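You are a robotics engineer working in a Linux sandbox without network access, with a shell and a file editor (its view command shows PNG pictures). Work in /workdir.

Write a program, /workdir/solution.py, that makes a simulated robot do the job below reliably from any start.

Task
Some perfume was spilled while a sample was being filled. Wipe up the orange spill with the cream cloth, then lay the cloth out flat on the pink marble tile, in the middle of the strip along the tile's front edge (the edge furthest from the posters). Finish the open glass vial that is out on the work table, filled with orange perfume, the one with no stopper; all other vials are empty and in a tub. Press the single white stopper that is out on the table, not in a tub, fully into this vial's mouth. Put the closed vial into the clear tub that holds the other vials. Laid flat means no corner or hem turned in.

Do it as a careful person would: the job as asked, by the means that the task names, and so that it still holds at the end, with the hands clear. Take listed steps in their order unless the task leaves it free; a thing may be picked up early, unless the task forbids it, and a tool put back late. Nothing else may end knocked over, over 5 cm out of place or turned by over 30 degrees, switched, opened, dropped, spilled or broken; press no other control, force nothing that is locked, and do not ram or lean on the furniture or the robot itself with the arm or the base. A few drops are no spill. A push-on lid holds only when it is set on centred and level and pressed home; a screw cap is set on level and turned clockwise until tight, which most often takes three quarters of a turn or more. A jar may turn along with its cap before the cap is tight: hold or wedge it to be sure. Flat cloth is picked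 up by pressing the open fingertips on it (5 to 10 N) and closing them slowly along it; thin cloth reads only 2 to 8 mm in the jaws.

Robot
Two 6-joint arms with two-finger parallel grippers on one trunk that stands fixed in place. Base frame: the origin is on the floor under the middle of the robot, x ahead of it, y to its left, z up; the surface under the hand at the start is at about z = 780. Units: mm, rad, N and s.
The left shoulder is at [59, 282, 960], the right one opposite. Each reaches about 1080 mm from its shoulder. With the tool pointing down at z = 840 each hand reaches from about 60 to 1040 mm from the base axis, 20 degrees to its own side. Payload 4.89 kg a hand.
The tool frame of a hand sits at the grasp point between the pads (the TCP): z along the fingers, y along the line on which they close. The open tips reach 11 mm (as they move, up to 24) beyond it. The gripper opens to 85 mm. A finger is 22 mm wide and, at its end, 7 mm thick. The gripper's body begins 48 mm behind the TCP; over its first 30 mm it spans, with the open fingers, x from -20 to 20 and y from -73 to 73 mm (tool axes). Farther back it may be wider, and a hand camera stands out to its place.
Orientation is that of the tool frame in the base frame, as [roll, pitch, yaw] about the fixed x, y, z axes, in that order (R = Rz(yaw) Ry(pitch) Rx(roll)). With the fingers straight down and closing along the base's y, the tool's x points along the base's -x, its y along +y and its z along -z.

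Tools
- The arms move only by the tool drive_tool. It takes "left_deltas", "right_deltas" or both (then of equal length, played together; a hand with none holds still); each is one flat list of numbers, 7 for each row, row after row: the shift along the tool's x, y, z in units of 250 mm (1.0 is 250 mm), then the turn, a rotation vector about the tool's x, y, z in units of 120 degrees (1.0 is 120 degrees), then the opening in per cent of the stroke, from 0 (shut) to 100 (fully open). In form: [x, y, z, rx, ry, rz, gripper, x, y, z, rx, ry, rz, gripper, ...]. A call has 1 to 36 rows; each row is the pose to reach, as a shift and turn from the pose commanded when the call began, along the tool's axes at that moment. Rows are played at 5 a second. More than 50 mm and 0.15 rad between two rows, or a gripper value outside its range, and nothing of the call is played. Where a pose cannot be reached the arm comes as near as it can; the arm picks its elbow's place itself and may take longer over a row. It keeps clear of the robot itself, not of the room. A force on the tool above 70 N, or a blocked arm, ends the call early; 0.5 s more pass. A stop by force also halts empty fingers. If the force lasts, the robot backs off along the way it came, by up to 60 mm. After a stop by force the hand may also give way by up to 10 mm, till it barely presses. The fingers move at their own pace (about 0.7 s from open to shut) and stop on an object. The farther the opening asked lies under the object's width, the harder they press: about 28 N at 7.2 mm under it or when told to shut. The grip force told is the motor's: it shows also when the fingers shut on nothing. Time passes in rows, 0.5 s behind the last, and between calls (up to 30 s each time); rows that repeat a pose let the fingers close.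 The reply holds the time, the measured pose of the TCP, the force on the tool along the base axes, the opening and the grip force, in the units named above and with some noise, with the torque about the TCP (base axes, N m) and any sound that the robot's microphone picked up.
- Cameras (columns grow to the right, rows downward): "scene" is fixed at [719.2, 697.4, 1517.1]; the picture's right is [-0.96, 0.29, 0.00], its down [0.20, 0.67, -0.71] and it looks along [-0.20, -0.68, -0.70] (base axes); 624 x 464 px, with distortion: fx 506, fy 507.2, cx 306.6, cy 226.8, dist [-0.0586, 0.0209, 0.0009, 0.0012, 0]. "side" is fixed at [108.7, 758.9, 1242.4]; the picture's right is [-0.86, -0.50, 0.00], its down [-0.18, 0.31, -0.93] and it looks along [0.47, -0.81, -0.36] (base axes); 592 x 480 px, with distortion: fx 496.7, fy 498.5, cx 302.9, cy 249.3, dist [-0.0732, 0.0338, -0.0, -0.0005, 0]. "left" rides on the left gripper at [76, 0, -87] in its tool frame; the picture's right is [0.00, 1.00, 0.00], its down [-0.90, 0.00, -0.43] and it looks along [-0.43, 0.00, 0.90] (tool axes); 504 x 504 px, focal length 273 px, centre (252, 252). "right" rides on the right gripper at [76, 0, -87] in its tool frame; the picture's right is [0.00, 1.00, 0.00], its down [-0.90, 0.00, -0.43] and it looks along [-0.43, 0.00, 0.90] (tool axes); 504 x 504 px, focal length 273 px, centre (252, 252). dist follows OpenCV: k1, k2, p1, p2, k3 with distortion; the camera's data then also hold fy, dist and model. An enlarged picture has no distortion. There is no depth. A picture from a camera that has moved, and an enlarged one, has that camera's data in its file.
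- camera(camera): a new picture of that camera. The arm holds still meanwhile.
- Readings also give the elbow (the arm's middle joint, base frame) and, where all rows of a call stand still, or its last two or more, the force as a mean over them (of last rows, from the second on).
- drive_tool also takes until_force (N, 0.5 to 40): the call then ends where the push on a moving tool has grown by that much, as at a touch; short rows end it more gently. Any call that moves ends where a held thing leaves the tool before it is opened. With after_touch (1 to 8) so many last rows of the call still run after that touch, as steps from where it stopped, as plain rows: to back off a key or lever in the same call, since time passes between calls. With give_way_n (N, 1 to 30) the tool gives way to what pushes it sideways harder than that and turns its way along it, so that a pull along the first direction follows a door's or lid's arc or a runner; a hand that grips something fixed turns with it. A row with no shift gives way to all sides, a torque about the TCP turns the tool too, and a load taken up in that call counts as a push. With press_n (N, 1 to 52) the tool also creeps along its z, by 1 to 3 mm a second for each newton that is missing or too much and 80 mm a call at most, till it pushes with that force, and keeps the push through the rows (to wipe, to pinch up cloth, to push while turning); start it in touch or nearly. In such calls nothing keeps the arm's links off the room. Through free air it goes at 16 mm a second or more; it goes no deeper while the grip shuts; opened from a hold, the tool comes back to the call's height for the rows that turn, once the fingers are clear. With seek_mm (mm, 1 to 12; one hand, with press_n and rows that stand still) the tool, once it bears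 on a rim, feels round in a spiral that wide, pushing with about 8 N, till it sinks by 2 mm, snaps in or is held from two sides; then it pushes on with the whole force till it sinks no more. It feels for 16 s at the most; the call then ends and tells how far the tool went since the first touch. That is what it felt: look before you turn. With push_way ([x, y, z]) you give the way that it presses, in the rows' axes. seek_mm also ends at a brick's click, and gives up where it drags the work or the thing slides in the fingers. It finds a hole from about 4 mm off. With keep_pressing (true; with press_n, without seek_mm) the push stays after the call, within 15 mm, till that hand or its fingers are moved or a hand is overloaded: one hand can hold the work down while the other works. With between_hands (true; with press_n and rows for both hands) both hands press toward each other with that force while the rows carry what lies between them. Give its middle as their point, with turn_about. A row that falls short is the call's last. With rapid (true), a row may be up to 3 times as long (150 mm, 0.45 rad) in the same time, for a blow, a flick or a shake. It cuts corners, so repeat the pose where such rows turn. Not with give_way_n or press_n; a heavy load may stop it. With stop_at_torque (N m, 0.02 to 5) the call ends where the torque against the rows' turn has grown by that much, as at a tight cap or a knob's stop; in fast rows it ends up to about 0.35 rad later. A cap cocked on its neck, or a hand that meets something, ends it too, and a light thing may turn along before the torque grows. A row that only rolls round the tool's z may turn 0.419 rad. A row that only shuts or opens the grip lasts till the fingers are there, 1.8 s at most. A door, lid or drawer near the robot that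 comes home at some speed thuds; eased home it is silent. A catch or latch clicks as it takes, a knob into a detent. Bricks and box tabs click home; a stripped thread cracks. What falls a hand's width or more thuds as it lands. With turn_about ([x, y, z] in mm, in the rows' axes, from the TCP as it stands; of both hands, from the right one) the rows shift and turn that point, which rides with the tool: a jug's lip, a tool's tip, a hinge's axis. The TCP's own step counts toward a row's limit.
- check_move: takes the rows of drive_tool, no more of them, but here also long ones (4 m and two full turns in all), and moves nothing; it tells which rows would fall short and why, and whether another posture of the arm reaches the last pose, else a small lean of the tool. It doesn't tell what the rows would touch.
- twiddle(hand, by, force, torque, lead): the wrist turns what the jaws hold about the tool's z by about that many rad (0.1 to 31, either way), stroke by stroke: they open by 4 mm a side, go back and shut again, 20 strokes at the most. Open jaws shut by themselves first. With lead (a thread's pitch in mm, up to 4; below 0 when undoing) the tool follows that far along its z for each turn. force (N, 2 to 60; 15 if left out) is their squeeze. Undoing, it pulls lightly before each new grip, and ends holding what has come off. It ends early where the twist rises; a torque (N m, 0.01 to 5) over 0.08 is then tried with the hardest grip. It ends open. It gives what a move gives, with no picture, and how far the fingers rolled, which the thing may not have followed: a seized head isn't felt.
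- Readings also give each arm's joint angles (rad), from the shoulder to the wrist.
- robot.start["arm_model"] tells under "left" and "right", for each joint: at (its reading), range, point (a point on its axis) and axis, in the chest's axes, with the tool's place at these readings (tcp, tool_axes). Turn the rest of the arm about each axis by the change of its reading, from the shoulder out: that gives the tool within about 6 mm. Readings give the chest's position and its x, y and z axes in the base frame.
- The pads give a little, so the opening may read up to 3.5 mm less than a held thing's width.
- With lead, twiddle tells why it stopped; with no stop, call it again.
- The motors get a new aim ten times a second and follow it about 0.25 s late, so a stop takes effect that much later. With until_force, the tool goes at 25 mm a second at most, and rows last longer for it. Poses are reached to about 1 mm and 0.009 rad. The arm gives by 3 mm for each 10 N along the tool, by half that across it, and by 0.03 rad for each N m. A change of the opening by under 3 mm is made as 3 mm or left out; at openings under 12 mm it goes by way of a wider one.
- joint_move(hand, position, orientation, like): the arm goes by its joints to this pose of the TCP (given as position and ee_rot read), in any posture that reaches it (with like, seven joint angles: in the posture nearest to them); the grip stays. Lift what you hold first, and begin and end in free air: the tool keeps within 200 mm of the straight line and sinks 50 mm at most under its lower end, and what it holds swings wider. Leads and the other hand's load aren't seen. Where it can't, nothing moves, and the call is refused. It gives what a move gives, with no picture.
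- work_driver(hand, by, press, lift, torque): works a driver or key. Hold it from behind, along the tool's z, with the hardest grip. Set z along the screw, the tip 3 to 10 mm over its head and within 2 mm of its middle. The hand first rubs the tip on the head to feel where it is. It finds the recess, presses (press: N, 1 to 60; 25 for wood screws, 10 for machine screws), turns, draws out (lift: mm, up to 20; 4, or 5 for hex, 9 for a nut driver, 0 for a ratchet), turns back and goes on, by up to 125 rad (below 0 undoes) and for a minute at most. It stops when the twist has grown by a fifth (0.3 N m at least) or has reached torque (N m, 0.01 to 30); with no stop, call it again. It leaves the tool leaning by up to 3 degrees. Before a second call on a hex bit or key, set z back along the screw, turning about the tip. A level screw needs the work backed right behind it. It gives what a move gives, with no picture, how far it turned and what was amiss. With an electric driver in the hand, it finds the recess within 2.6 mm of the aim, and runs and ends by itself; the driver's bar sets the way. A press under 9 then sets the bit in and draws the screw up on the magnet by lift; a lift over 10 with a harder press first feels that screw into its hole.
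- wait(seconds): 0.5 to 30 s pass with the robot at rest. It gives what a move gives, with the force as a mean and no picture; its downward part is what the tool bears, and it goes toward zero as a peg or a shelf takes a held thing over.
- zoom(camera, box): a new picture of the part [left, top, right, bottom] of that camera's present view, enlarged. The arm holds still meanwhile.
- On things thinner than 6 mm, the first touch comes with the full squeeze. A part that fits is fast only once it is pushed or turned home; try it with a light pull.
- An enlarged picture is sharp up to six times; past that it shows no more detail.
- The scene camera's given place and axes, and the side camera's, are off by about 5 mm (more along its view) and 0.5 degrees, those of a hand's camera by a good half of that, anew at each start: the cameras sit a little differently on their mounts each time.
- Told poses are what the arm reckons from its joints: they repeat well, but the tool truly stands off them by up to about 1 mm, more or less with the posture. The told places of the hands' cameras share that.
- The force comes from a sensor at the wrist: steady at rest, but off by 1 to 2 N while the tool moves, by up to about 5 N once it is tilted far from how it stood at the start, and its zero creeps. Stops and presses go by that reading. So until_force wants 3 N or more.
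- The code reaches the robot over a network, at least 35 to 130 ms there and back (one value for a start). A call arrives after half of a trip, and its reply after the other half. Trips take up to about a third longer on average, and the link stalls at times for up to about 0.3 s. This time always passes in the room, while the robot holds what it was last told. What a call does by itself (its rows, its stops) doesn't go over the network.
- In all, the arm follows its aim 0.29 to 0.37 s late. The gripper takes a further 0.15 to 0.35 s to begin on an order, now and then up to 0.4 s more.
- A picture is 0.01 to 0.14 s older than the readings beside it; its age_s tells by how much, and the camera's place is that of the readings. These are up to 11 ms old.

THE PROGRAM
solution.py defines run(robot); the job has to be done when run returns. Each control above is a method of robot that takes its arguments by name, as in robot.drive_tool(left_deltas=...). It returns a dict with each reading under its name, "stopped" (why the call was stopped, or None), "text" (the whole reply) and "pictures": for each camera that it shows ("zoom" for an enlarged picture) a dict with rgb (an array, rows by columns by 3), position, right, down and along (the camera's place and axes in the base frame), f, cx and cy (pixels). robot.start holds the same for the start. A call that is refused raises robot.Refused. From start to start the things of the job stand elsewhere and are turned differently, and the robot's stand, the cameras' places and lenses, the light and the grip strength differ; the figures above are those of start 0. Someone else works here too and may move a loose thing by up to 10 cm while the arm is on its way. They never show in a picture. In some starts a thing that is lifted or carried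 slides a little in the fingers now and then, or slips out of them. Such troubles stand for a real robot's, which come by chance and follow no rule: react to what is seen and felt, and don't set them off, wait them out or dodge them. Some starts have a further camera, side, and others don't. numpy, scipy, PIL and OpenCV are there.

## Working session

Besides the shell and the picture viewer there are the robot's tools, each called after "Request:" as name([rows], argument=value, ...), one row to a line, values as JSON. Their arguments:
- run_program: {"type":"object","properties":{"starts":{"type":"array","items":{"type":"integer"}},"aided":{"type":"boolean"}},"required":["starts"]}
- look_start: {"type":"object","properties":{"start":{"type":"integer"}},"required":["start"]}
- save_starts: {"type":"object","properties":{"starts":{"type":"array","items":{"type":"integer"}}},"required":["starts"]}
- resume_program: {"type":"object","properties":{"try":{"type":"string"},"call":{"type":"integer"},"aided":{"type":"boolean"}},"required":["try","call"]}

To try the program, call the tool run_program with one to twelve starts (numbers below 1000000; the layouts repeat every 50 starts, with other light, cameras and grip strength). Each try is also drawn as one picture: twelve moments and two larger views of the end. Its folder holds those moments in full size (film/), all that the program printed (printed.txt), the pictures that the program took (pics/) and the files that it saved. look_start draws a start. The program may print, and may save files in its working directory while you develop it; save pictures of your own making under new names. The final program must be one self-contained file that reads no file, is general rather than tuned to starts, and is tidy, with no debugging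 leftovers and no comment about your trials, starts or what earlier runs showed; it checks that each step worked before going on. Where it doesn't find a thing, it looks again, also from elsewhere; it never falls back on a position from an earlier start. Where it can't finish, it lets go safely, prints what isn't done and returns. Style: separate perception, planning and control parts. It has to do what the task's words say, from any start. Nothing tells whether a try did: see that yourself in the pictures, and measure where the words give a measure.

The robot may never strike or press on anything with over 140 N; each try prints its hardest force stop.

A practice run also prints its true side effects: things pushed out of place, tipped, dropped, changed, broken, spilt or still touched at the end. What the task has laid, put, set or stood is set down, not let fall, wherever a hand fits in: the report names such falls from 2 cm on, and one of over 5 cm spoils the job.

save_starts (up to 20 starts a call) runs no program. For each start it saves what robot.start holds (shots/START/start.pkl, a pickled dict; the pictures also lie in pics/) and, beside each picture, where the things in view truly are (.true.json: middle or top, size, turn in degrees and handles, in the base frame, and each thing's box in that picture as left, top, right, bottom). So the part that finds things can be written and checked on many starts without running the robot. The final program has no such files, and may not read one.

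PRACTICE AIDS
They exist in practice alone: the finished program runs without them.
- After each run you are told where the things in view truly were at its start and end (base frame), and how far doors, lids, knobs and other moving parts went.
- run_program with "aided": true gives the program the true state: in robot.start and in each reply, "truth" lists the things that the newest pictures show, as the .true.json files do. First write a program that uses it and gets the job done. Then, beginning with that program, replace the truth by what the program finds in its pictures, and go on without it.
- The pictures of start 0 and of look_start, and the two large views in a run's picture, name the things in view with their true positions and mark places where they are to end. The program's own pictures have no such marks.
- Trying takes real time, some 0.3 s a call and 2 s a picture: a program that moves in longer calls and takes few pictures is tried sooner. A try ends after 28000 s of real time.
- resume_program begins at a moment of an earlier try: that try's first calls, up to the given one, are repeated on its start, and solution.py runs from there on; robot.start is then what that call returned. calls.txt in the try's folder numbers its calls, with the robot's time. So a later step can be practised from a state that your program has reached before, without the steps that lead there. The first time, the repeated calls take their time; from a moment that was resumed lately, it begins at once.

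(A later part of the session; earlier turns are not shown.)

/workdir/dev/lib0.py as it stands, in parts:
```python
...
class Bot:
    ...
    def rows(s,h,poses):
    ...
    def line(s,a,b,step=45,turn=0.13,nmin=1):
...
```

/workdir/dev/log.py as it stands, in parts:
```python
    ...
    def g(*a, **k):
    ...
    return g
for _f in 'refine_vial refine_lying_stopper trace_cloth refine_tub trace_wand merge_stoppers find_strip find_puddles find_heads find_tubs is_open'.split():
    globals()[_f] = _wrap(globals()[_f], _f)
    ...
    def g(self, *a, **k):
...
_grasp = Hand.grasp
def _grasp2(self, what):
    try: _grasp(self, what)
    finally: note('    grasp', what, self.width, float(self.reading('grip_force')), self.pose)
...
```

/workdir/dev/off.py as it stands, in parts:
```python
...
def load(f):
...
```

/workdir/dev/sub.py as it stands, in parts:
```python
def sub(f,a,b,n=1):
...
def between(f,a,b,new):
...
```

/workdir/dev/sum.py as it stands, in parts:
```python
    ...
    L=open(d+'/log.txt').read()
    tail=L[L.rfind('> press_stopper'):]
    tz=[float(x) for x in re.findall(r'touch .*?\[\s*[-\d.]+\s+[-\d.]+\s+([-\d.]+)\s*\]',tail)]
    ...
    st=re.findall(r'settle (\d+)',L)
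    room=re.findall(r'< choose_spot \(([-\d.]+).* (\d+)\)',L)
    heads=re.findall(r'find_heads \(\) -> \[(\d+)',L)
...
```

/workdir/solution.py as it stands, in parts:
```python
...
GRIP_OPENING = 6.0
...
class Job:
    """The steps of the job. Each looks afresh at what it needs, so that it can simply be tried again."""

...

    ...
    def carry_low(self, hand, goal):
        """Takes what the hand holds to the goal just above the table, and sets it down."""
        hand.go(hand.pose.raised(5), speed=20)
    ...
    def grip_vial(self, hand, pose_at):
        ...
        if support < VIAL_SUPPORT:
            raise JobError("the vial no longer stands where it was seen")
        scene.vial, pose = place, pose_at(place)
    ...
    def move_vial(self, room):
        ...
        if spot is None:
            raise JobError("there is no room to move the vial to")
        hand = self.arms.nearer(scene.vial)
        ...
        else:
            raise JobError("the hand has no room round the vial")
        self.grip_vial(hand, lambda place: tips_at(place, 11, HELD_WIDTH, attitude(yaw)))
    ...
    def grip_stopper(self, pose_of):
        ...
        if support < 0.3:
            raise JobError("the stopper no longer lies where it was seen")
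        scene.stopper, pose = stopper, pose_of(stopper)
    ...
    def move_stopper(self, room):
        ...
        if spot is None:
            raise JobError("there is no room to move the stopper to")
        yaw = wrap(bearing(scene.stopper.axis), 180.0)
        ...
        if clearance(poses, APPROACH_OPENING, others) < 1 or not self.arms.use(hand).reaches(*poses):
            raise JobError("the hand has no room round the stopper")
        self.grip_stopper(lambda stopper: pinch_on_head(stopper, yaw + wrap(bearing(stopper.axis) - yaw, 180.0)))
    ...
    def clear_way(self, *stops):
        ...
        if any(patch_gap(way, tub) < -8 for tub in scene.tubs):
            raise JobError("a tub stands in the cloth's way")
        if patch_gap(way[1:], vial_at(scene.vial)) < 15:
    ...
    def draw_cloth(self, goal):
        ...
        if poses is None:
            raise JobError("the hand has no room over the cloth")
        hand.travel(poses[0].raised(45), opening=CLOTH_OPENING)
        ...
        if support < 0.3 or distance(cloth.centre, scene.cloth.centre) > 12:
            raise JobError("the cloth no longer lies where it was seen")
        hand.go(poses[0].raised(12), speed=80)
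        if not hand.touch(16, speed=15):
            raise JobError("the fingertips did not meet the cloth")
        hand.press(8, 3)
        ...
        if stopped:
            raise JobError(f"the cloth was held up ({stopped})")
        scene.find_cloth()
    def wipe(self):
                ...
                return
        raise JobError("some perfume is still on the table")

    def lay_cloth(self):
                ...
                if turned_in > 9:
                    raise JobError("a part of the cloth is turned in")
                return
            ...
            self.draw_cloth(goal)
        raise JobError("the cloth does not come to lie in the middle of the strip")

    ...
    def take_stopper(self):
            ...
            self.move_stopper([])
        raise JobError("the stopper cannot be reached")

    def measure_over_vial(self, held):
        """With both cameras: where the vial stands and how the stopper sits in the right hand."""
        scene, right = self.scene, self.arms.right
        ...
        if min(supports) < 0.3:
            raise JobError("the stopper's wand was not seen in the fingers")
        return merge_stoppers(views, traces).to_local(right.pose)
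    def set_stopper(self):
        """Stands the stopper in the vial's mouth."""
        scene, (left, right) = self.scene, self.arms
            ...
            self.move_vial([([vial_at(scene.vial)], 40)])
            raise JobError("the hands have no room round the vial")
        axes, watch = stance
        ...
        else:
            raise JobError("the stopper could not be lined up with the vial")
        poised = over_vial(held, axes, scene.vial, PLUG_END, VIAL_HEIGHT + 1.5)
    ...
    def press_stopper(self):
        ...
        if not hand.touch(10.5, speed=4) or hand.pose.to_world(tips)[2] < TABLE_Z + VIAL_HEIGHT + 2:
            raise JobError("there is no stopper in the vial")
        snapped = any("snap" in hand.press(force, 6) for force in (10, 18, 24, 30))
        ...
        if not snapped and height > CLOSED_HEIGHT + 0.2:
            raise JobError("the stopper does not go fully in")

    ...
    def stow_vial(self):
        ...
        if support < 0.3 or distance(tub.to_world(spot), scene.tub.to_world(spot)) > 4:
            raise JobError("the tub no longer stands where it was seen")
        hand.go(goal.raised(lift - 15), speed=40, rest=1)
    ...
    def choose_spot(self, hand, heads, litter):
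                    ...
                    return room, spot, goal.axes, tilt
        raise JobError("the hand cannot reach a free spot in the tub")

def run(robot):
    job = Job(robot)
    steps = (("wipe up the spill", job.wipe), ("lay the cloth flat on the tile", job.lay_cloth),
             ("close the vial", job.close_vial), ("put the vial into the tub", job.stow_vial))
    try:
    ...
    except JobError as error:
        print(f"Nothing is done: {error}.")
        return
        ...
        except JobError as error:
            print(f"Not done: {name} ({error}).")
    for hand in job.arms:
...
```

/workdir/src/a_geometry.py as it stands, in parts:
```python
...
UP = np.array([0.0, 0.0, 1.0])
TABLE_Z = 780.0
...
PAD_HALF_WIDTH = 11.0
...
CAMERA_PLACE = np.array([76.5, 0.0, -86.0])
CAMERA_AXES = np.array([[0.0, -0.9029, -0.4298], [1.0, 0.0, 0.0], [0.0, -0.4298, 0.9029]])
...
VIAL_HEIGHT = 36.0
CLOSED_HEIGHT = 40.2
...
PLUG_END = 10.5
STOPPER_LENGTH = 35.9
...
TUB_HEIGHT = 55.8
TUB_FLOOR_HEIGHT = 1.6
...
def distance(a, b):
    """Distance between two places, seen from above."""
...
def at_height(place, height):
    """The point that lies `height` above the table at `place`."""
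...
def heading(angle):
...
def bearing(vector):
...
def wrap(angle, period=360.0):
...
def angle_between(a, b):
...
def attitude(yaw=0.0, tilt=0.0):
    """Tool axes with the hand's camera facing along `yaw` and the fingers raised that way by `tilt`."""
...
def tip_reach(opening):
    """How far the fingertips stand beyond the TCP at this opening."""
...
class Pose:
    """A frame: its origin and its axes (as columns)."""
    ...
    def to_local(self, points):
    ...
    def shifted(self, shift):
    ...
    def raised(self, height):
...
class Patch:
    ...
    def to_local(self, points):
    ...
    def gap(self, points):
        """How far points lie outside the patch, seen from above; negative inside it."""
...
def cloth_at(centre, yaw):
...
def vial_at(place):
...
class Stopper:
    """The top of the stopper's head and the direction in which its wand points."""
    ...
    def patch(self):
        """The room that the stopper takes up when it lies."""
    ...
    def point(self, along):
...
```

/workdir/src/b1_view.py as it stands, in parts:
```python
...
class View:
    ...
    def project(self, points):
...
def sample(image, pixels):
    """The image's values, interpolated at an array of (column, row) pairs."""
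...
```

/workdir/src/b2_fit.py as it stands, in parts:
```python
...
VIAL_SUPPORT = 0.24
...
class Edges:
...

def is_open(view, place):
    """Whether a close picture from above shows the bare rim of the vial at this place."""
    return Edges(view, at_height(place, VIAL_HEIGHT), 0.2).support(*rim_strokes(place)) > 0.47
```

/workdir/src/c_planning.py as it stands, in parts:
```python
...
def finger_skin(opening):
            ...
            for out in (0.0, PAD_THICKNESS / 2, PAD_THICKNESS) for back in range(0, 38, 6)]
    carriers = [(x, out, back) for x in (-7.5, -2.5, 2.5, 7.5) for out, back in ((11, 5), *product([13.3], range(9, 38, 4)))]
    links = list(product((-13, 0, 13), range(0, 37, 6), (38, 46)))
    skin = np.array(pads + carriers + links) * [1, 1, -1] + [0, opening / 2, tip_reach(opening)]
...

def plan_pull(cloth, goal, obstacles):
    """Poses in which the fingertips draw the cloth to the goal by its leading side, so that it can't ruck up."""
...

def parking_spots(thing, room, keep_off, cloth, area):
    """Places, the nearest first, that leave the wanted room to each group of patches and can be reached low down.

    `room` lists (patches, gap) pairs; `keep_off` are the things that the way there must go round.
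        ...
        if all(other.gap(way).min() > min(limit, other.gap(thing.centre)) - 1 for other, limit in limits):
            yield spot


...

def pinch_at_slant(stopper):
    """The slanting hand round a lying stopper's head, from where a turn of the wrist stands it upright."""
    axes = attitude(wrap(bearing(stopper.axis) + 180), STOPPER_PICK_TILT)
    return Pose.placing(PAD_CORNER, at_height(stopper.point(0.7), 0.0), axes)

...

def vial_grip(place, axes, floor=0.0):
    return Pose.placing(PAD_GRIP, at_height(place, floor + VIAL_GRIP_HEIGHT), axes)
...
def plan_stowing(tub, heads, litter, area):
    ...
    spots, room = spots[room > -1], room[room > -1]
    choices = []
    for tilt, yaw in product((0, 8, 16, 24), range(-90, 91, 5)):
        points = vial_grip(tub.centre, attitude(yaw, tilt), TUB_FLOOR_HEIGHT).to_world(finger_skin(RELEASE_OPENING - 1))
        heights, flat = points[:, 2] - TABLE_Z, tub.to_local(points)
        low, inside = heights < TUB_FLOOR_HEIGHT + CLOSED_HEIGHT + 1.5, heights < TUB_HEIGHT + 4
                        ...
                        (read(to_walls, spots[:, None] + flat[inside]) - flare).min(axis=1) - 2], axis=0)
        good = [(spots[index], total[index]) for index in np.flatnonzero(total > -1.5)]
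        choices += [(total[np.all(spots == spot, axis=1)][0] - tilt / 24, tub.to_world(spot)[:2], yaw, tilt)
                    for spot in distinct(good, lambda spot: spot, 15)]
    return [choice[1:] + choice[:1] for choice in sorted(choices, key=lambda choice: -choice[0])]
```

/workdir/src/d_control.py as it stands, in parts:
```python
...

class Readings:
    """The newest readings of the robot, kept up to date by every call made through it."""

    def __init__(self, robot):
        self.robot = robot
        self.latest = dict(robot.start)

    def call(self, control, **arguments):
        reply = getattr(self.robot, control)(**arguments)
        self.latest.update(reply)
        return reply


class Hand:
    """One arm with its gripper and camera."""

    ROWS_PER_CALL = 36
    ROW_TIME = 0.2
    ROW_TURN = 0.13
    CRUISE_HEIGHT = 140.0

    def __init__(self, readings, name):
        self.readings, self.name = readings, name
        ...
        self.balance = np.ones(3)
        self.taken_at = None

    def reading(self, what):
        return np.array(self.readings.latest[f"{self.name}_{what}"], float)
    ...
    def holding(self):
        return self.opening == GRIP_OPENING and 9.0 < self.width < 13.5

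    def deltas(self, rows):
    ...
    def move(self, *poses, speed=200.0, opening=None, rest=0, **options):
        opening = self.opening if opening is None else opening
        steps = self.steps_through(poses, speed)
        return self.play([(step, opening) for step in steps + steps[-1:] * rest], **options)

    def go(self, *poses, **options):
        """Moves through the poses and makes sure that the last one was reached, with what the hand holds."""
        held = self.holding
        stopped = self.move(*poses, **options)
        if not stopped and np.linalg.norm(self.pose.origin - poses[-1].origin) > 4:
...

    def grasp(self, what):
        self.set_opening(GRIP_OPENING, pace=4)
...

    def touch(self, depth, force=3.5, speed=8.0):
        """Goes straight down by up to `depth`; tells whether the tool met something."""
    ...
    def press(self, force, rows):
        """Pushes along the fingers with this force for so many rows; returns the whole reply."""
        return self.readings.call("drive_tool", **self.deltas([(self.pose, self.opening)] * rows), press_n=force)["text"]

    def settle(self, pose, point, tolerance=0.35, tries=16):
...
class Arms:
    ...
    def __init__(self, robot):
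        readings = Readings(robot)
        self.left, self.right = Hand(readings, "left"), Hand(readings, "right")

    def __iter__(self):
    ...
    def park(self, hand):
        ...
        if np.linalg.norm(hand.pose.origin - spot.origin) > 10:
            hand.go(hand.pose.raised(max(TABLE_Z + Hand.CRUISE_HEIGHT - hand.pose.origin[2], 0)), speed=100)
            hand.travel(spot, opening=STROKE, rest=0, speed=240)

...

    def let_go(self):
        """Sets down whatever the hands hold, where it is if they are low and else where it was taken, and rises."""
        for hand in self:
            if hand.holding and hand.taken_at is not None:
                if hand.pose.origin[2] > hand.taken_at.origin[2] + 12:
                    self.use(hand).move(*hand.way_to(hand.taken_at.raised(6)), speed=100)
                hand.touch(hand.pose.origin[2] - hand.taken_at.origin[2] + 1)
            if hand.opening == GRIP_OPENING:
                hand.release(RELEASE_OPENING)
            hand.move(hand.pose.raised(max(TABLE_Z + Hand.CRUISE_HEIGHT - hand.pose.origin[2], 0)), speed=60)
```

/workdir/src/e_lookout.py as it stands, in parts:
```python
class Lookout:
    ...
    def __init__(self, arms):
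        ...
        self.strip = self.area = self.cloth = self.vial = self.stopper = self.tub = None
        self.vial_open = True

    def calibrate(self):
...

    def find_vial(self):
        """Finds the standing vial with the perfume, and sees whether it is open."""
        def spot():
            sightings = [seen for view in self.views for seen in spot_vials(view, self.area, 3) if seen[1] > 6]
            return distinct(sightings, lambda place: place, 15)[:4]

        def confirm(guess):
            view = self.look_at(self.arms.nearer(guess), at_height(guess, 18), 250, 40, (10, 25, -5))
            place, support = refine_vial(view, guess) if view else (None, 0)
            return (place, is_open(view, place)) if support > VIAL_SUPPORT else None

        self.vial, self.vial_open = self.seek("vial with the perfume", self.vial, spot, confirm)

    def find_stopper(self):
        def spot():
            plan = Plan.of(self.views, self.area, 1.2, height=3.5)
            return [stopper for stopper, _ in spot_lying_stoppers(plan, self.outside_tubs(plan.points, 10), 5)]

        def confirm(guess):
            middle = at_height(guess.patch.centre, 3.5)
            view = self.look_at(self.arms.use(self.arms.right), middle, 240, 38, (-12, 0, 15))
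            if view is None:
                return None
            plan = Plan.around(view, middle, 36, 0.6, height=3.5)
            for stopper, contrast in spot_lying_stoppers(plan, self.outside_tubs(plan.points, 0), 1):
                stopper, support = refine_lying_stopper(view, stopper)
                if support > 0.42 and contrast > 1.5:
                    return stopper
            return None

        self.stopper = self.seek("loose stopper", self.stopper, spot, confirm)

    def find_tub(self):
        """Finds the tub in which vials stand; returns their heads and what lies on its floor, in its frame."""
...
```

```bash
cd /workdir; python3 - <<'E'
exec(open('dev/sub.py').read())
f='c_planning.py'
sub(f,'''        good = [(spots[index], total[index]) for index in np.flatnonzero(total > -1.5)]
        choices += [(total[np.all(spots == spot, axis=1)][0] - tilt / 24, tub.to_world(spot)[:2], yaw, tilt)
                    for spot in distinct(good, lambda spot: spot, 15)]
    return [choice[1:] + choice[:1] for choice in sorted(choices, key=lambda choice: -choice[0])]
''','''        good = [(index, total[index]) for index in np.flatnonzero(total > -1)]
        choices += [(total[index] - tilt / 24, tub.to_world(spots[index])[:2], yaw, tilt)
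                    for index in distinct(good, lambda index: spots[index], 15)]
    return [choice[1:] for choice in sorted(choices, key=lambda choice: -choice[0])]
''')
sub(f,'''    carriers = [(x, out, back) for x in (-7.5, -2.5, 2.5, 7.5) for out, back in ((11, 5), *product([13.3], range(9, 38, 4)))]
''','''    carriers = [(x, 11.0 if back == 5 else 13.3, back) for x in (-7.5, -2.5, 2.5, 7.5) for back in range(5, 38, 4)]
''')
sub(f,'''    choices = []
    for tilt, yaw in product((0, 8, 16, 24), range(-90, 91, 5)):
        points = vial_grip(tub.centre, attitude(yaw, tilt), TUB_FLOOR_HEIGHT).to_world(finger_skin(RELEASE_OPENING - 1))
''','''    choices, skin = [], finger_skin(RELEASE_OPENING - 1)
    for tilt, yaw in product((0, 8, 16, 24), range(-90, 91, 5)):
        points = vial_grip(tub.centre, attitude(yaw, tilt), TUB_FLOOR_HEIGHT).to_world(skin)
''')
sub(f,'def plan_pull(','''def cloth_track(*stops):
    """The cloth all along its way through these stops."""
    return [step for start, end in zip(stops, stops[1:]) for step in sweep(start, end)[1:-1:2] + [end]]


def plan_route(cloth, goal, tubs):
    """The stops through which the cloth gets to the goal without meeting a tub; None if there is no way."""
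    way = goal.centre - cloth.centre
    aside = heading(bearing(way) + 90)[:2]
    detours = [[cloth_at(cloth.centre + share * way + side * offset * aside, cloth.yaw + share * (goal.yaw - cloth.yaw))]
               for offset, side, share in product((20, 45, 80, 120), (-1, 1), (0.25, 0.5, 0.75))]
    for detour in [[]] + detours:
        track = cloth_track(cloth, *detour, goal)
        if all(patch_gap(track, tub) > min(patch_gap([cloth, goal], tub), 0) - 6 for tub in tubs):
            return detour + [goal]
    return None


def plan_pull(''')
sub(f,'def pinch_at_slant(stopper):','def pinch_at_slant(stopper, along):')
sub(f,'stopper.point(0.7)','stopper.point(along)')

between('b2_fit.py','def is_open',None,'''def is_open(view, place):
    """Whether a close picture from above shows perfume through the mouth of the vial there, or its bare rim."""
    mouth = np.vstack([ring_strokes(at_height(place, VIAL_HEIGHT + 1), radius, 3)[0] for radius in (0.7, 1.4, 2.1)])
    return np.median(orangeness(sample(view.rgb, view.project(mouth)))) > 7 \\
        or Edges(view, at_height(place, VIAL_HEIGHT), 0.2).support(*rim_strokes(place)) > 0.5


def is_in_vial(view, stopper):
    """Whether perfume surrounds the wand of a lying stopper."""
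    beside = side_strokes(view, stopper.top, stopper.axis, (PLUG_END + 3, STOPPER_LENGTH - 3), (2.8, 2.8), 2)[0]
    return np.percentile(orangeness(sample(view.rgb, view.project(beside))), 35) > 22


def held_vial_offset(view, place, lift):
    """How far from hanging `lift` above `place` a close picture shows the vial; infinite if it doesn't show it."""
    view.camera = view.camera.raised(-lift)
    seen, support = refine_vial(view, place)
    return distance(seen, place) if support > VIAL_SUPPORT / 2 else np.inf


''')
s=open('src/b3_plan.py').read().rstrip('\n')+'''


def lying_stopper_near(view, place):
    """The lying stopper that a close picture shows near this place, or None."""
    plan = Plan.around(view, place, 36, 0.6, height=3.5)
    for guess, contrast in spot_lying_stoppers(plan, plan.seen, 1):
        stopper, support = refine_lying_stopper(view, guess)
        if support > 0.42 and contrast > 1.3:
            return stopper
    return None


'''
open('src/b3_plan.py','w').write(s)

f='d_control.py'
between(f,'class Readings','class Hand','''class Readings:
    """The newest readings of the robot and the sounds it has heard, kept up to date by every call made through it."""

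    def __init__(self, robot):
        self.robot = robot
        self.latest = dict(robot.start)
        self.sounds = []

    def call(self, control, **arguments):
        try:
            reply = getattr(self.robot, control)(**arguments)
        except self.robot.Refused as refusal:
            raise JobError(f"the robot refused a move: {refusal}") from refusal
        self.latest.update(reply)
        self.sounds += [line for line in reply["text"].splitlines() if line.startswith("heard")]
        return reply

    def heard(self, sound):
        return any(sound in line for line in self.sounds)


''')
sub(f,'        self.taken_at = None\n\n    def reading','        self.trail = []\n\n    def reading')
sub(f,'''        return self.opening == GRIP_OPENING and 9.0 < self.width < 13.5
''','''        return self.opening < HELD_WIDTH and self.width > self.opening + 1.7
''')
sub(f,'''        steps = self.steps_through(poses, speed)
        return self.play([(step, opening) for step in steps + steps[-1:] * rest], **options)
''','''        steps = self.steps_through(poses, speed)
        stopped = self.play([(step, opening) for step in steps + steps[-1:] * rest], **options)
        if self.trail:
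            passed = np.argmin([np.linalg.norm(step.origin - self.pose.origin) for step in steps]) if stopped else None
            self.trail += steps[:passed]
        return stopped
''')
between(f,'    def grasp(','    def touch(','''    def grasp(self, what, opening):
        """Shuts the fingers; the smaller the opening asked, the harder they grip."""
        self.set_opening(opening, pace=4)
        if not self.holding or self.width > HELD_WIDTH + 2:
            raise JobError(f"the fingers missed the {what}")
        self.trail = [self.pose]

    def release(self, opening=APPROACH_OPENING):
        self.set_opening(opening, pace=4)
        self.trail = []

    def put_back(self):
        """Takes what the hand holds back along the way it came, and sets it down."""
        trail, self.trail = self.trail, []
        level = trail[0].origin[2]
        lifted = next((index for index, pose in enumerate(trail) if pose.origin[2] > level + 4), len(trail))
        if trail[lifted:]:
            self.move(*trail[lifted:][::-1], speed=100, until_force=8)
        self.touch(self.pose.origin[2] - level + 1)
        self.release(RELEASE_OPENING)

    def rise(self):
        if self.pose.origin[2] < TABLE_Z + self.CRUISE_HEIGHT - 2:
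            self.move(self.pose.raised(TABLE_Z + self.CRUISE_HEIGHT - self.pose.origin[2]), speed=80)

''')
sub(f,'''        """Pushes along the fingers with this force for so many rows; returns the whole reply."""
        return self.readings.call("drive_tool", **self.deltas([(self.pose, self.opening)] * rows), press_n=force)["text"]
''','''        """Pushes along the fingers with this force for so many rows."""
        self.play([(self.pose, self.opening)] * rows, press_n=force)
''')
sub(f,'''        readings = Readings(robot)
        self.left, self.right = Hand(readings, "left"), Hand(readings, "right")
''','''        self.readings = Readings(robot)
        self.left, self.right = Hand(self.readings, "left"), Hand(self.readings, "right")
''')
sub(f,'''            hand.go(hand.pose.raised(max(TABLE_Z + Hand.CRUISE_HEIGHT - hand.pose.origin[2], 0)), speed=100)
''','''            hand.rise()
''')
between(f,'    def let_go(',None,'''    def let_go(self):
        """Puts back whatever the hands hold, and lifts them clear."""
        for hand in self:
            if hand.holding and hand.trail:
                self.use(hand).put_back()
            elif hand.holding:
                hand.release(hand.width + 5)
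            hand.trail = []
            hand.rise()


''')

f='e_lookout.py'
sub(f,'''        self.vial_open = True
''','''        self.vial_state = "open"

    @property
    def standing(self):
        """The things that stand up from the table."""
        return self.tubs + ([] if self.vial_state == "fallen" else [vial_at(self.vial)])
''')
between(f,'    def find_vial(','    def find_tub(','''    def find_vial(self):
        """Finds the vial with the perfume, and sees whether it is open, capped or has fallen with its stopper in."""
        def spot():
            sightings = [seen for view in self.views for seen in spot_vials(view, self.area, 3) if seen[1] > 6]
            return distinct(sightings, lambda place: place, 15)[:4]

        def confirm(guess):
            view = self.look_at(self.arms.nearer(guess), at_height(guess, 18), 250, 40, (10, 25, -5))
            if view is None:
                return None
            stopper = lying_stopper_near(view, guess)
            if stopper is not None and is_in_vial(view, stopper):
                return stopper.patch.centre, "fallen", stopper
            place, support = refine_vial(view, guess)
            return (place, "open" if is_open(view, place) else "capped", self.stopper) if support > VIAL_SUPPORT else None

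        self.vial, self.vial_state, self.stopper = self.seek("vial with the perfume", self.vial, spot, confirm)

    def find_stopper(self):
        def spot():
            plan = Plan.of(self.views, self.area, 1.2, height=3.5)
            return [stopper for stopper, _ in spot_lying_stoppers(plan, self.outside_tubs(plan.points, 10), 5)]

        def confirm(guess):
            middle = at_height(guess.patch.centre, 3.5)
            view = self.look_at(self.arms.use(self.arms.right), middle, 240, 38, (-12, 0, 15))
            stopper = lying_stopper_near(view, middle) if view else None
            return stopper if stopper is not None and self.outside_tubs(stopper.patch.centre, 0) else None

        self.stopper = self.seek("loose stopper", self.stopper, spot, confirm)

''')
s=open('src/'+f).read().rstrip('\n')+'''

    def sees_head_at(self, hand, place):
        """Whether a vial stands at this place in the tub."""
        for tilts in ((-5, 8, 20, 32), (20, 32)):
            view = self.look_at(hand, at_height(place, 40), 250, 70, tilts)
            if view and any(distance(self.tub.to_world(head), place) < 5 for head in spot_heads(view, self.tub)):
                return True
        return False


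'''
open('src/'+f,'w').write(s)
E
cat > src/f_job.py <<'E'
# ======================================================================================
# The job
# ======================================================================================

STOPPER_GRIP_OPENING = 6.0
VIAL_GRIP_OPENING = 8.5
CARRY_HEIGHT = 12.0


class Job:
    """The steps of the job. Each looks afresh at what it needs, so that it can simply be tried again."""

    def __init__(self, robot):
        self.arms = Arms(robot)
        self.scene = Lookout(self.arms)
        self.spill = None
        self.pressed = False

    @property
    def stopper_fast(self):
        return self.pressed and not self.arms.readings.heard("pop")

    def attempt(self, step, tries):
        for remaining in reversed(range(tries)):
            try:
                return step()
            except JobError:
                self.arms.let_go()
                if not remaining:
                    raise

    def look_round(self):
        self.scene.calibrate()
        self.scene.find_tile()
        self.scene.find_vial()
        self.scene.find_stopper()

    def finish(self):
        for hand in self.arms:
            self.arms.park(hand)

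    # Gripping, and making room

    def free_yaw(self, hand, poses_at, preferred):
        """The yaw nearest to the preferred one at which the hand has room in the poses `poses_at(yaw)`."""
        others = self.scene.tubs + ([self.scene.stopper.patch] if self.scene.vial_state == "open" else [])
        for yaw in yaws_near(preferred):
            poses = poses_at(yaw)
            if clearance(poses, APPROACH_OPENING, others) > 4 and hand.reaches(poses[0], poses[-1]):
                return yaw
        raise JobError("the hand has no room round the vial")

    def hover_over_vial(self, hand, pose):
        """Comes just above the vial, turned as in this pose, and sees exactly where it stands."""
        corners = pose.to_world([[side * PAD_HALF_WIDTH, 0, tip_reach(APPROACH_OPENING)] for side in (-1, 1)])
        hand.travel(pose.raised(TABLE_Z + CLOSED_HEIGHT + 14 - corners[:, 2].min()), opening=APPROACH_OPENING)
        place, support = refine_vial(hand.close_up(at_height(self.scene.vial, 20), 26), self.scene.vial)
        if support < VIAL_SUPPORT:
            raise JobError("the vial no longer stands where it was seen")
        self.scene.vial = place

    def grip_vial(self, hand, pose_at):
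        """Grips the standing vial in the pose `pose_at(place)`."""
        self.hover_over_vial(hand, pose_at(self.scene.vial))
        pose = pose_at(self.scene.vial)
        hand.go(pose.raised(hand.pose.origin[2] - pose.origin[2] - 8), pose, speed=25, until_force=5, rest=1)
        hand.settle(pose, PAD_GRIP, 0.6)
        hand.grasp("vial", VIAL_GRIP_OPENING)

    def grip_stopper(self, pose_of):
        """Grips the lying stopper in the pose `pose_of(stopper)`; returns how it sits in the hand."""
        scene, hand = self.scene, self.arms.use(self.arms.right)
        hand.travel(pose_of(scene.stopper).raised(18), opening=APPROACH_OPENING)
        stopper, support = refine_lying_stopper(hand.close_up(scene.stopper.point(16), 26), scene.stopper)
        if support < 0.3:
            raise JobError("the stopper no longer lies where it was seen")
        scene.stopper, pose = stopper, pose_of(stopper)
        hand.go(pose.raised(6), speed=25, until_force=5, rest=1)
        hand.settle(pose.raised(6), PAD_CORNER, 0.5)
        hand.touch(9)
        hand.grasp("stopper", STOPPER_GRIP_OPENING)
        return stopper.to_local(hand.pose)

    def carry_low(self, hand, goal):
        """Takes what the hand holds to the goal just above the table, and sets it down."""
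        hand.go(hand.pose.raised(5), speed=20)
        hand.go(goal.raised(5), speed=50, rest=1)
        hand.touch(6)
        hand.release()
        hand.go(hand.pose.raised(50), speed=80)

    def move_vial(self, room):
        """Stands the vial where it leaves the wanted room: a list of (patches, gap) pairs."""
        def pinch(place, yaw):
            return tips_at(place, 11, HELD_WIDTH, attitude(yaw))

        scene = self.scene
        scene.find_vial()
        room = room + [(scene.tubs, 80), ([scene.stopper.patch], 100), ([scene.cloth], 40)]
        spot = parking_spot(vial_at(scene.vial), room, scene.tubs + [scene.stopper.patch], scene.cloth, scene.area)
        if spot is None:
            raise JobError("there is no room to move the vial to")
        hand = self.arms.nearer(scene.vial)
        yaw = self.free_yaw(hand, lambda yaw: [pinch(place, yaw) for place in np.linspace(scene.vial, spot, 12)],
                            wrap(bearing(spot - scene.vial) + 90, 180.0))
        self.grip_vial(hand, lambda place: pinch(place, yaw))
        self.carry_low(hand, pinch(spot, yaw))
        scene.vial = spot
        scene.find_vial()

    def move_stopper(self, room):
        """Lays the stopper where it leaves the wanted room, with its wand turned toward the robot."""
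        scene, hand = self.scene, self.arms.right
        scene.find_stopper()
        room = room + [(scene.standing, 95), ([scene.cloth], 45)]
        spot = parking_spot(scene.stopper.patch, room, scene.standing, scene.cloth, scene.area)
        if spot is None:
            raise JobError("there is no room to move the stopper to")
        for yaw, turn in stopper_turns(scene.stopper):
            laid_yaw = bearing(scene.stopper.axis) + turn
            laid = Stopper.lying(at_height(spot, 0) - heading(laid_yaw) * STOPPER_LENGTH / 2, laid_yaw)
            poses = pinch_on_head(scene.stopper, yaw), pinch_on_head(laid, yaw + turn)
            if clearance(poses, APPROACH_OPENING, scene.standing) > 0 and hand.reaches(*poses):
                break
        else:
            raise JobError("the hand has no room round the stopper")
        self.grip_stopper(lambda stopper: pinch_on_head(stopper, yaw + wrap(bearing(stopper.axis) - yaw, 180.0)))
        self.carry_low(hand, poses[1])
        scene.stopper = laid
        scene.find_stopper()

    # The cloth

    def draw_cloth(self, goal):
        """Draws the flat cloth straight over the table to the goal, pressing it down with the open fingertips."""
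        scene, hand = self.scene, self.arms.use(self.arms.right)
        poses = plan_pull(scene.cloth, goal, scene.standing)
        if poses is None:
            raise JobError("the hand has no room over the cloth")
        hand.travel(poses[0].raised(45), opening=CLOTH_OPENING)
        cloth, support, _ = trace_cloth(hand.picture(), scene.cloth)
        if support < 0.25 or distance(cloth.centre, scene.cloth.centre) > 12:
            raise JobError("the cloth no longer lies where it was seen")
        hand.go(poses[0].raised(12), speed=80)
        if not hand.touch(16, speed=15):
            raise JobError("the fingertips did not meet the cloth")
        hand.press(8, 3)
        sunk = hand.pose.origin[2] - poses[0].origin[2]
        stopped = hand.play([(pose.raised(sunk), CLOTH_OPENING) for pose in poses[1:] + poses[-1:]], press_n=8)
        scene.cloth = goal
        hand.move(hand.pose.raised(30), speed=60)
        if stopped:
            raise JobError(f"the cloth was held up ({stopped})")
        scene.find_cloth()

    def bring_cloth(self, goal, *later):
        """Gets the cloth to the goal, first moving the vial and the stopper off its way there and to later stops."""
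        scene = self.scene
        stops = plan_route(scene.cloth, goal, scene.tubs)
        if stops is None:
            raise JobError("a tub stands in the cloth's way")
        track = cloth_track(scene.cloth, *stops, *later)
        if scene.vial_state == "open":
            if patch_gap(track, vial_at(scene.vial)) < 15:
                self.move_vial([(track, 40)])
            if patch_gap(track, scene.stopper.patch) < 8:
                self.move_stopper([(track, 45)])
        for stop in stops:
            self.draw_cloth(stop)

    def wipe(self):
        scene = self.scene
        scene.find_cloth()
        if self.spill is None:
            self.spill = scene.find_spill()
        puddles = [self.spill]
        for _ in range(4):
            middle = (puddles[0].min(axis=0) + puddles[0].max(axis=0))[:2] / 2
            over = squared(scene.cloth, middle + 8 * heading(bearing(middle - scene.cloth.centre))[:2], scene.strip)
            self.bring_cloth(over, squared(over, scene.strip.centre, scene.strip))
            self.bring_cloth(squared(scene.cloth, scene.strip.centre, scene.strip))
            puddles = scene.puddles_near(self.spill)
            if not puddles:
                return
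        raise JobError("some perfume is still on the table")

    def lay_cloth(self, tolerance=5.0):
        scene = self.scene
        for _ in range(4):
            turned_in = scene.find_cloth()
            goal = squared(scene.cloth, scene.strip.centre, scene.strip)
            if distance(scene.cloth.centre, goal.centre) < tolerance and abs(scene.cloth.yaw - goal.yaw) < tolerance:
                if turned_in > 9:
                    raise JobError("a part of the cloth is turned in")
                return
            self.bring_cloth(goal)
        raise JobError("the cloth does not come to lie in the middle of the strip")

    def check_cloth(self):
        self.lay_cloth(tolerance=10.0)

    # The stopper

    def stance_for_stopper(self):
        """How the right hand holds the stopper over the vial, and where the left one watches from."""
        left, right = self.arms
        for _ in range(2):
            for axes, low, watch in insertion_stances(self.scene.vial, self.scene.tubs)[:12]:
                if right.reaches(low.raised(40), low) and left.reaches(watch):
                    return axes, watch
            self.move_vial([([vial_at(self.scene.vial)], 40)])
        raise JobError("the hands have no room round the vial")

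    def take_stopper(self, along=0.7):
        """Takes the lying stopper at a slant, `along` mm from the top of its head; returns how it sits in the hand."""
        scene, hand = self.scene, self.arms.use(self.arms.right)
        for _ in range(3):
            scene.find_stopper()
            pose = pinch_at_slant(scene.stopper, along)
            facing = abs(wrap(bearing(scene.stopper.axis) + 180)) < 105
            if facing and clearance([pose], APPROACH_OPENING, scene.standing) > 5 and hand.reaches(pose):
                return self.grip_stopper(lambda stopper: pinch_at_slant(stopper, along))
            self.move_stopper([])
        raise JobError("the stopper cannot be reached")

    def measure_over_vial(self, held):
        """With both cameras: where the vial stands and how the stopper sits in the right hand."""
        scene, right = self.scene, self.arms.right
        views = [hand.close_up(at_height(scene.vial, 42), 48) for hand in (right, self.arms.left)]
        places, supports = zip(*(refine_vial(view, scene.vial) for view in views))
        if min(supports) < VIAL_SUPPORT:
            raise JobError("the vial no longer stands where it was seen")
        scene.vial = cross_bearings(views, places)
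        for view, place in zip(views, places):
            view.camera = view.camera.shifted(np.r_[scene.vial - place, 0])
        traces, supports = zip(*(trace_wand(view, held.to_world(right.pose)) for view in views))
        if min(supports) < 0.3:
            raise JobError("the stopper's wand was not seen in the fingers")
        return merge_stoppers(views, traces).to_local(right.pose)

    def set_stopper(self):
        """Stands the stopper in the vial's mouth."""
        scene, (left, right) = self.scene, self.arms
        axes, watch = self.stance_for_stopper()
        held = self.take_stopper()
        right.go(right.pose.raised(30), speed=50)
        right.travel(over_vial(held, axes, scene.vial, STOPPER_LENGTH, VIAL_HEIGHT + 14), height=120, speed=120)
        left.travel(watch)
        for attempt in range(5):
            held = self.measure_over_vial(held)
            hanging = held.to_world(right.pose)
            if attempt and distance(hanging.point(STOPPER_LENGTH), scene.vial) < 1.2 \
                    and angle_between(hanging.axis, -UP) < 3:
                break
            right.go(over_vial(held, axes, scene.vial, STOPPER_LENGTH, VIAL_HEIGHT + 13), speed=40, rest=1)
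        else:
            raise JobError("the stopper could not be lined up with the vial")
        poised = over_vial(held, axes, scene.vial, PLUG_END, VIAL_HEIGHT + 1.5)
        right.go(poised.raised(STOPPER_LENGTH - PLUG_END + 3), poised, speed=25, until_force=4, rest=1)
        right.settle(poised, held.point(PLUG_END), 0.25)
        right.touch(5, force=3, speed=5)
        self.withdraw(right)

    def withdraw(self, hand):
        """Lets go of the stopper's head and backs the slanting hand away from it."""
        hand.release(24)
        hand.go(hand.pose.shifted(-40 * hand.pose.axes[:, 2] + 20 * UP), speed=50)

    def stand_vial_up(self):
        """Stands the fallen vial up. It is taken by its stopper, in the way that a loose stopper is."""
        scene, hand = self.scene, self.arms.right
        self.move_stopper([])
        lying = self.take_stopper(along=3.0).to_world(hand.pose)
        yaw, place = bearing(lying.axis), lying.patch.centre
        held = Stopper(lying.top, heading(yaw)).to_local(hand.pose)
        upright = over_vial(held, attitude(yaw + 180, STOPPER_PICK_TILT + 90), place, CLOSED_HEIGHT, 0.0)
        hand.go(hand.pose.raised(25), upright.raised(10), upright.raised(6), speed=40, rest=1)
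        hand.touch(9, force=3, speed=5)
        self.withdraw(hand)
        scene.vial = place

    def press_home(self, hand, pose):
        """Presses the stopper home with the shut fingertips; `pose` has them on its head when it is home."""
        def touch_head():
            hand.touch(hand.pose.origin[2] - pose.origin[2] + 2.5, speed=4)
            return hand.pose.origin[2] - pose.origin[2]

        readings = self.arms.readings
        hand.set_opening(0.0)
        hand.go(pose.raised(8), speed=25, until_force=4, rest=1)
        hand.settle(pose.raised(8), SHUT_TIPS, 0.5)
        if touch_head() < -1.7:
            raise JobError("there is no stopper in the vial")
        readings.sounds.clear()
        for force in (10, 18, 24, 30):
            hand.press(force, 6)
            if readings.heard("snap"):
                break
        hand.go(pose.raised(4), speed=15)
        self.pressed = readings.heard("snap") or touch_head() < 0.5
        hand.go(pose.raised(25), speed=40)
        if not self.stopper_fast:
            raise JobError("the stopper does not go fully in")

    def close_vial(self):
        scene = self.scene
        scene.find_vial()
        if scene.vial_state != "capped":
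            self.set_stopper() if scene.vial_state == "open" else self.stand_vial_up()
            scene.find_vial()
        if scene.vial_state != "capped":
            raise JobError("the vial does not stand with the stopper in its mouth")
        hand = self.arms.nearer(scene.vial)
        yaw = self.free_yaw(hand, lambda yaw: [on_head(scene.vial, yaw)], outward_yaw(hand.name, scene.vial))
        self.hover_over_vial(hand, on_head(scene.vial, yaw))
        self.press_home(hand, on_head(scene.vial, yaw))

    # The tub

    def choose_spot(self, hand, heads, litter):
        """The roomiest way to stand the vial in the tub that the arm can take: (its place, the hand's yaw, its tilt)."""
        beyond = []
        for place, yaw, tilt in plan_stowing(self.scene.tub, heads, litter, self.scene.area):
            if any(distance(place, other[0]) < 12 and abs(yaw - other[1]) < 20 and tilt == other[2] for other in beyond):
                continue
            goal = vial_grip(place, attitude(yaw, tilt), TUB_FLOOR_HEIGHT)
            if hand.reaches(goal.raised(TUB_HEIGHT + 12), goal):
                return place, yaw, tilt
            beyond.append((place, yaw, tilt))
        raise JobError("the hand cannot reach a free spot in the tub")

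    def check_held_vial(self, hand):
        grip = hand.pose.to_world(PAD_GRIP)
        view = hand.close_up(grip - 15 * UP, 28)
        if held_vial_offset(view, grip[:2], grip[2] - TABLE_Z - VIAL_GRIP_HEIGHT) > 2.2:
            raise JobError("the vial has slid in the fingers")
        if not self.stopper_fast:
            raise JobError("the stopper has come loose")

    def lower_into_tub(self, hand, goal):
        """Carries the gripped vial low up to the tub and over its rim, and stands it on its floor."""
        scene = self.scene
        hand.go(hand.pose.raised(CARRY_HEIGHT), speed=30)
        way = hand.steps_through([goal.raised(CARRY_HEIGHT)], 50)
        hand.go([hand.pose, *takewhile(lambda pose: clearance([pose], HELD_WIDTH, scene.tubs) > 20, way)][-1], speed=60)
        self.check_held_vial(hand)
        above = goal.raised(TUB_HEIGHT + 10)
        hand.go(hand.pose.raised(above.origin[2] - hand.pose.origin[2]), speed=60)
        hand.go(above, speed=25, until_force=5, rest=1)
        tub, support = refine_tub(hand.picture(), scene.tub)
        if support < 0.4 or distance(tub.to_world(scene.tub.to_local(goal.origin)), goal.origin) > 3:
            raise JobError("the tub no longer stands where it was seen")
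        self.check_held_vial(hand)
        hand.go(goal.raised(CLOSED_HEIGHT + 8), speed=40, rest=1)
        hand.settle(goal.raised(CLOSED_HEIGHT + 8), PAD_GRIP, 0.5)
        hand.go(goal.raised(15), speed=25, until_force=4, rest=1)
        hand.settle(goal.raised(15), PAD_GRIP, 0.6, tries=3)
        hand.touch(19)
        if not hand.holding:
            raise JobError("the vial slipped out of the fingers")
        hand.release(RELEASE_OPENING)
        hand.go(hand.pose.raised(20), speed=20)

    def stow_vial(self):
        scene = self.scene
        if not self.pressed:
            raise JobError("the vial is not closed")
        heads, litter = scene.find_tub()
        scene.find_vial()
        if scene.tub.gap(scene.vial) < 0:
            return
        if scene.vial_state != "capped" or not self.stopper_fast:
            self.close_vial()
        hand = self.arms.nearer(scene.tub.centre)
        place, yaw, tilt = self.choose_spot(hand, heads, litter)
        grip_yaw = self.free_yaw(hand, lambda turn: [vial_grip(scene.vial, attitude(turn, tilt))],
                                 outward_yaw(hand.name, scene.vial))
        self.grip_vial(hand, lambda vial: vial_grip(vial, attitude(grip_yaw, tilt)))
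        self.lower_into_tub(hand, vial_grip(place, attitude(yaw, tilt), TUB_FLOOR_HEIGHT))
        scene.vial = place
        if not self.stopper_fast and not tilt:
            self.press_home(hand, on_head(place, yaw).raised(TUB_FLOOR_HEIGHT))
        if not scene.sees_head_at(hand, place):
            raise JobError("the vial does not stand in the tub")


def run(robot):
    job = Job(robot)
    try:
        job.attempt(job.look_round, 2)
    except JobError as error:
        print(f"Nothing is done: {error}.")
        return
    steps = (("wipe up the spill", job.wipe), ("lay the cloth flat on the tile", job.lay_cloth),
             ("close the vial", job.close_vial), ("put the vial into the tub", job.stow_vial),
             ("leave the cloth flat on the tile", job.check_cloth), ("take the hands away", job.finish))
    for name, step in steps:
        try:
            job.attempt(step, 5)
        except JobError as error:
            print(f"Not done: {name} ({error}).")
    if job.pressed and not job.stopper_fast:
        print("Not done: keep the vial closed (its stopper has come loose).")
E
python3 - <<'E'
exec(open('/workdir/dev/sub.py').read())
f='c_planning.py'
sub(f,'''def parking_spots(thing, room, keep_off, cloth, area):
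    """Places, the nearest first, that leave the wanted room to each group of patches and can be reached low down.
''','''def parking_spot(thing, room, keep_off, cloth, area):
    """The nearest place that leaves the wanted room to each group of patches and can be reached low down, or None.
''')
sub(f,'''            yield spot
''','''            return spot
    return None


def stopper_turns(stopper):
    """Ways to turn a lying stopper's wand toward the robot, as far as the wrist allows: (the hand's yaw, the turn)."""
    wanted = wrap(180 - bearing(stopper.axis))
    yaws = [yaw for yaw in wrap(bearing(stopper.axis), 180.0) + np.array([0, -180, 180]) if abs(yaw) < 120]
    turns = [(yaw, float(np.clip(yaw + wanted, -100, 100)) - yaw) for yaw in yaws]
    return sorted(turns, key=lambda turn: abs(turn[1] - wanted))
''')
sub(f,'def vial_grip(','''def on_head(vial, yaw):
    """The upright hand with its shut fingertips on the closed vial."""
    return tips_at(vial, CLOSED_HEIGHT, 0.0, attitude(yaw))


def vial_grip(''')
sub('f_job.py','''        if scene.vial_state != "capped":
            self.set_stopper() if scene.vial_state == "open" else self.stand_vial_up()
            scene.find_vial()
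''','''        if scene.vial_state == "fallen":
            self.stand_vial_up()
            scene.find_vial()
        if scene.vial_state == "open":
            self.set_stopper()
            scene.find_vial()
''')
L='/workdir/dev/log.py'
sub(L,'def _grasp2(self, what):\n    try: _grasp(self, what)','def _grasp2(self, what, o):\n    try: _grasp(self, what, o)')
sub(L,'find_tubs is_open','find_tubs is_open is_in_vial held_vial_offset')
sub('/workdir/dev/sum.py',"L.rfind('> press_stopper')","L.rfind('> press_home')")
sub('/workdir/dev/sum.py',r"re.findall(r'< choose_spot \(([-\d.]+).* (\d+)\)',L)",r"re.findall(r'< choose_spot .* (-?\d+ \d+)\)',L), re.findall(r'held_vial_offset.*-> (\S+)',L)")
E
bash dev/make.sh dev/log.py; awk 'length>120{print FILENAME": "FNR}' src/*.py
cat > dev/t7.py <<'E'
exec(open('/workdir/dev/off.py').read())
import re
from multiprocessing import Pool
def one(d):
    fs=sorted(glob.glob(d+'/v*.pkl')); r=[]
    if '< choose_spot' not in open(d+'/log.txt').read(): return ''
    for f in (fs[-4],fs[-3]):
        v=load(f); ax=v.camera.axes@CAMERA_AXES.T; p=Pose(v.camera.origin-ax@CAMERA_PLACE,ax); g=p.to_world(PAD_GRIP)
        v.camera=v.camera.raised(-(g[2]-TABLE_Z-33)); s,sup=refine_vial(v,g[:2]); r.append(f'{distance(s,g):.1f}/{sup:.2f}')
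    return ' '.join(r)
print(' | '.join(Pool(6).map(one,sorted(glob.glob('runs/01[67]_*')))))
for i in (13,14,15):
    v=load(f'runs/020_start888028/v{i:03d}.pkl'); s=lying_stopper_near(v,[575,106]); b=side_strokes(v, s.top, s.axis, (PLUG_END + 3, STOPPER_LENGTH - 3), (2.8, 2.8), 2)[0]; print(np.percentile(orangeness(sample(v.rgb, v.project(b))),[10,35,50]))
E
python3 dev/t7.py
```

```text
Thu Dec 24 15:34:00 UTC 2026
src/c_planning.py: 105
src/e_lookout.py: 125
src/f_job.py: 324
src/f_job.py: 327
4.4/0.39 4.3/0.41 | 1.3/0.43 1.1/0.44 | 1.1/0.42 1.0/0.43 | 3.3/0.42 3.0/0.43 | 1.1/0.39 1.1/0.39 | 1.9/0.45 2.0/0.45 | 2.3/0.43 2.1/0.43 | 5.0/0.41 4.8/0.42 | 2.4/0.48 2.3/0.49 | 1.1/0.41 1.1/0.39 | 3.2/0.43 3.1/0.40 | 2.5/0.47 2.3/0.48 |  | 1.3/0.40 1.3/0.40 | 0.3/0.44 0.4/0.45 | 1.2/0.43 1.0/0.49 | 4.5/0.48 4.8/0.49 | 0.9/0.41 0.7/0.43 | 1.3/0.43 1.2/0.40 | 4.3/0.42 4.4/0.41 | 4.3/0.42 4.2/0.44 | 1.3/0.39 1.2/0.39 | 1.6/0.41 1.8/0.46 | 2.9/0.36 3.0/0.40
[61.67 66.36 67.93]
[64.02 65.52 68.96]
[67.81 73.48 76.95]
```

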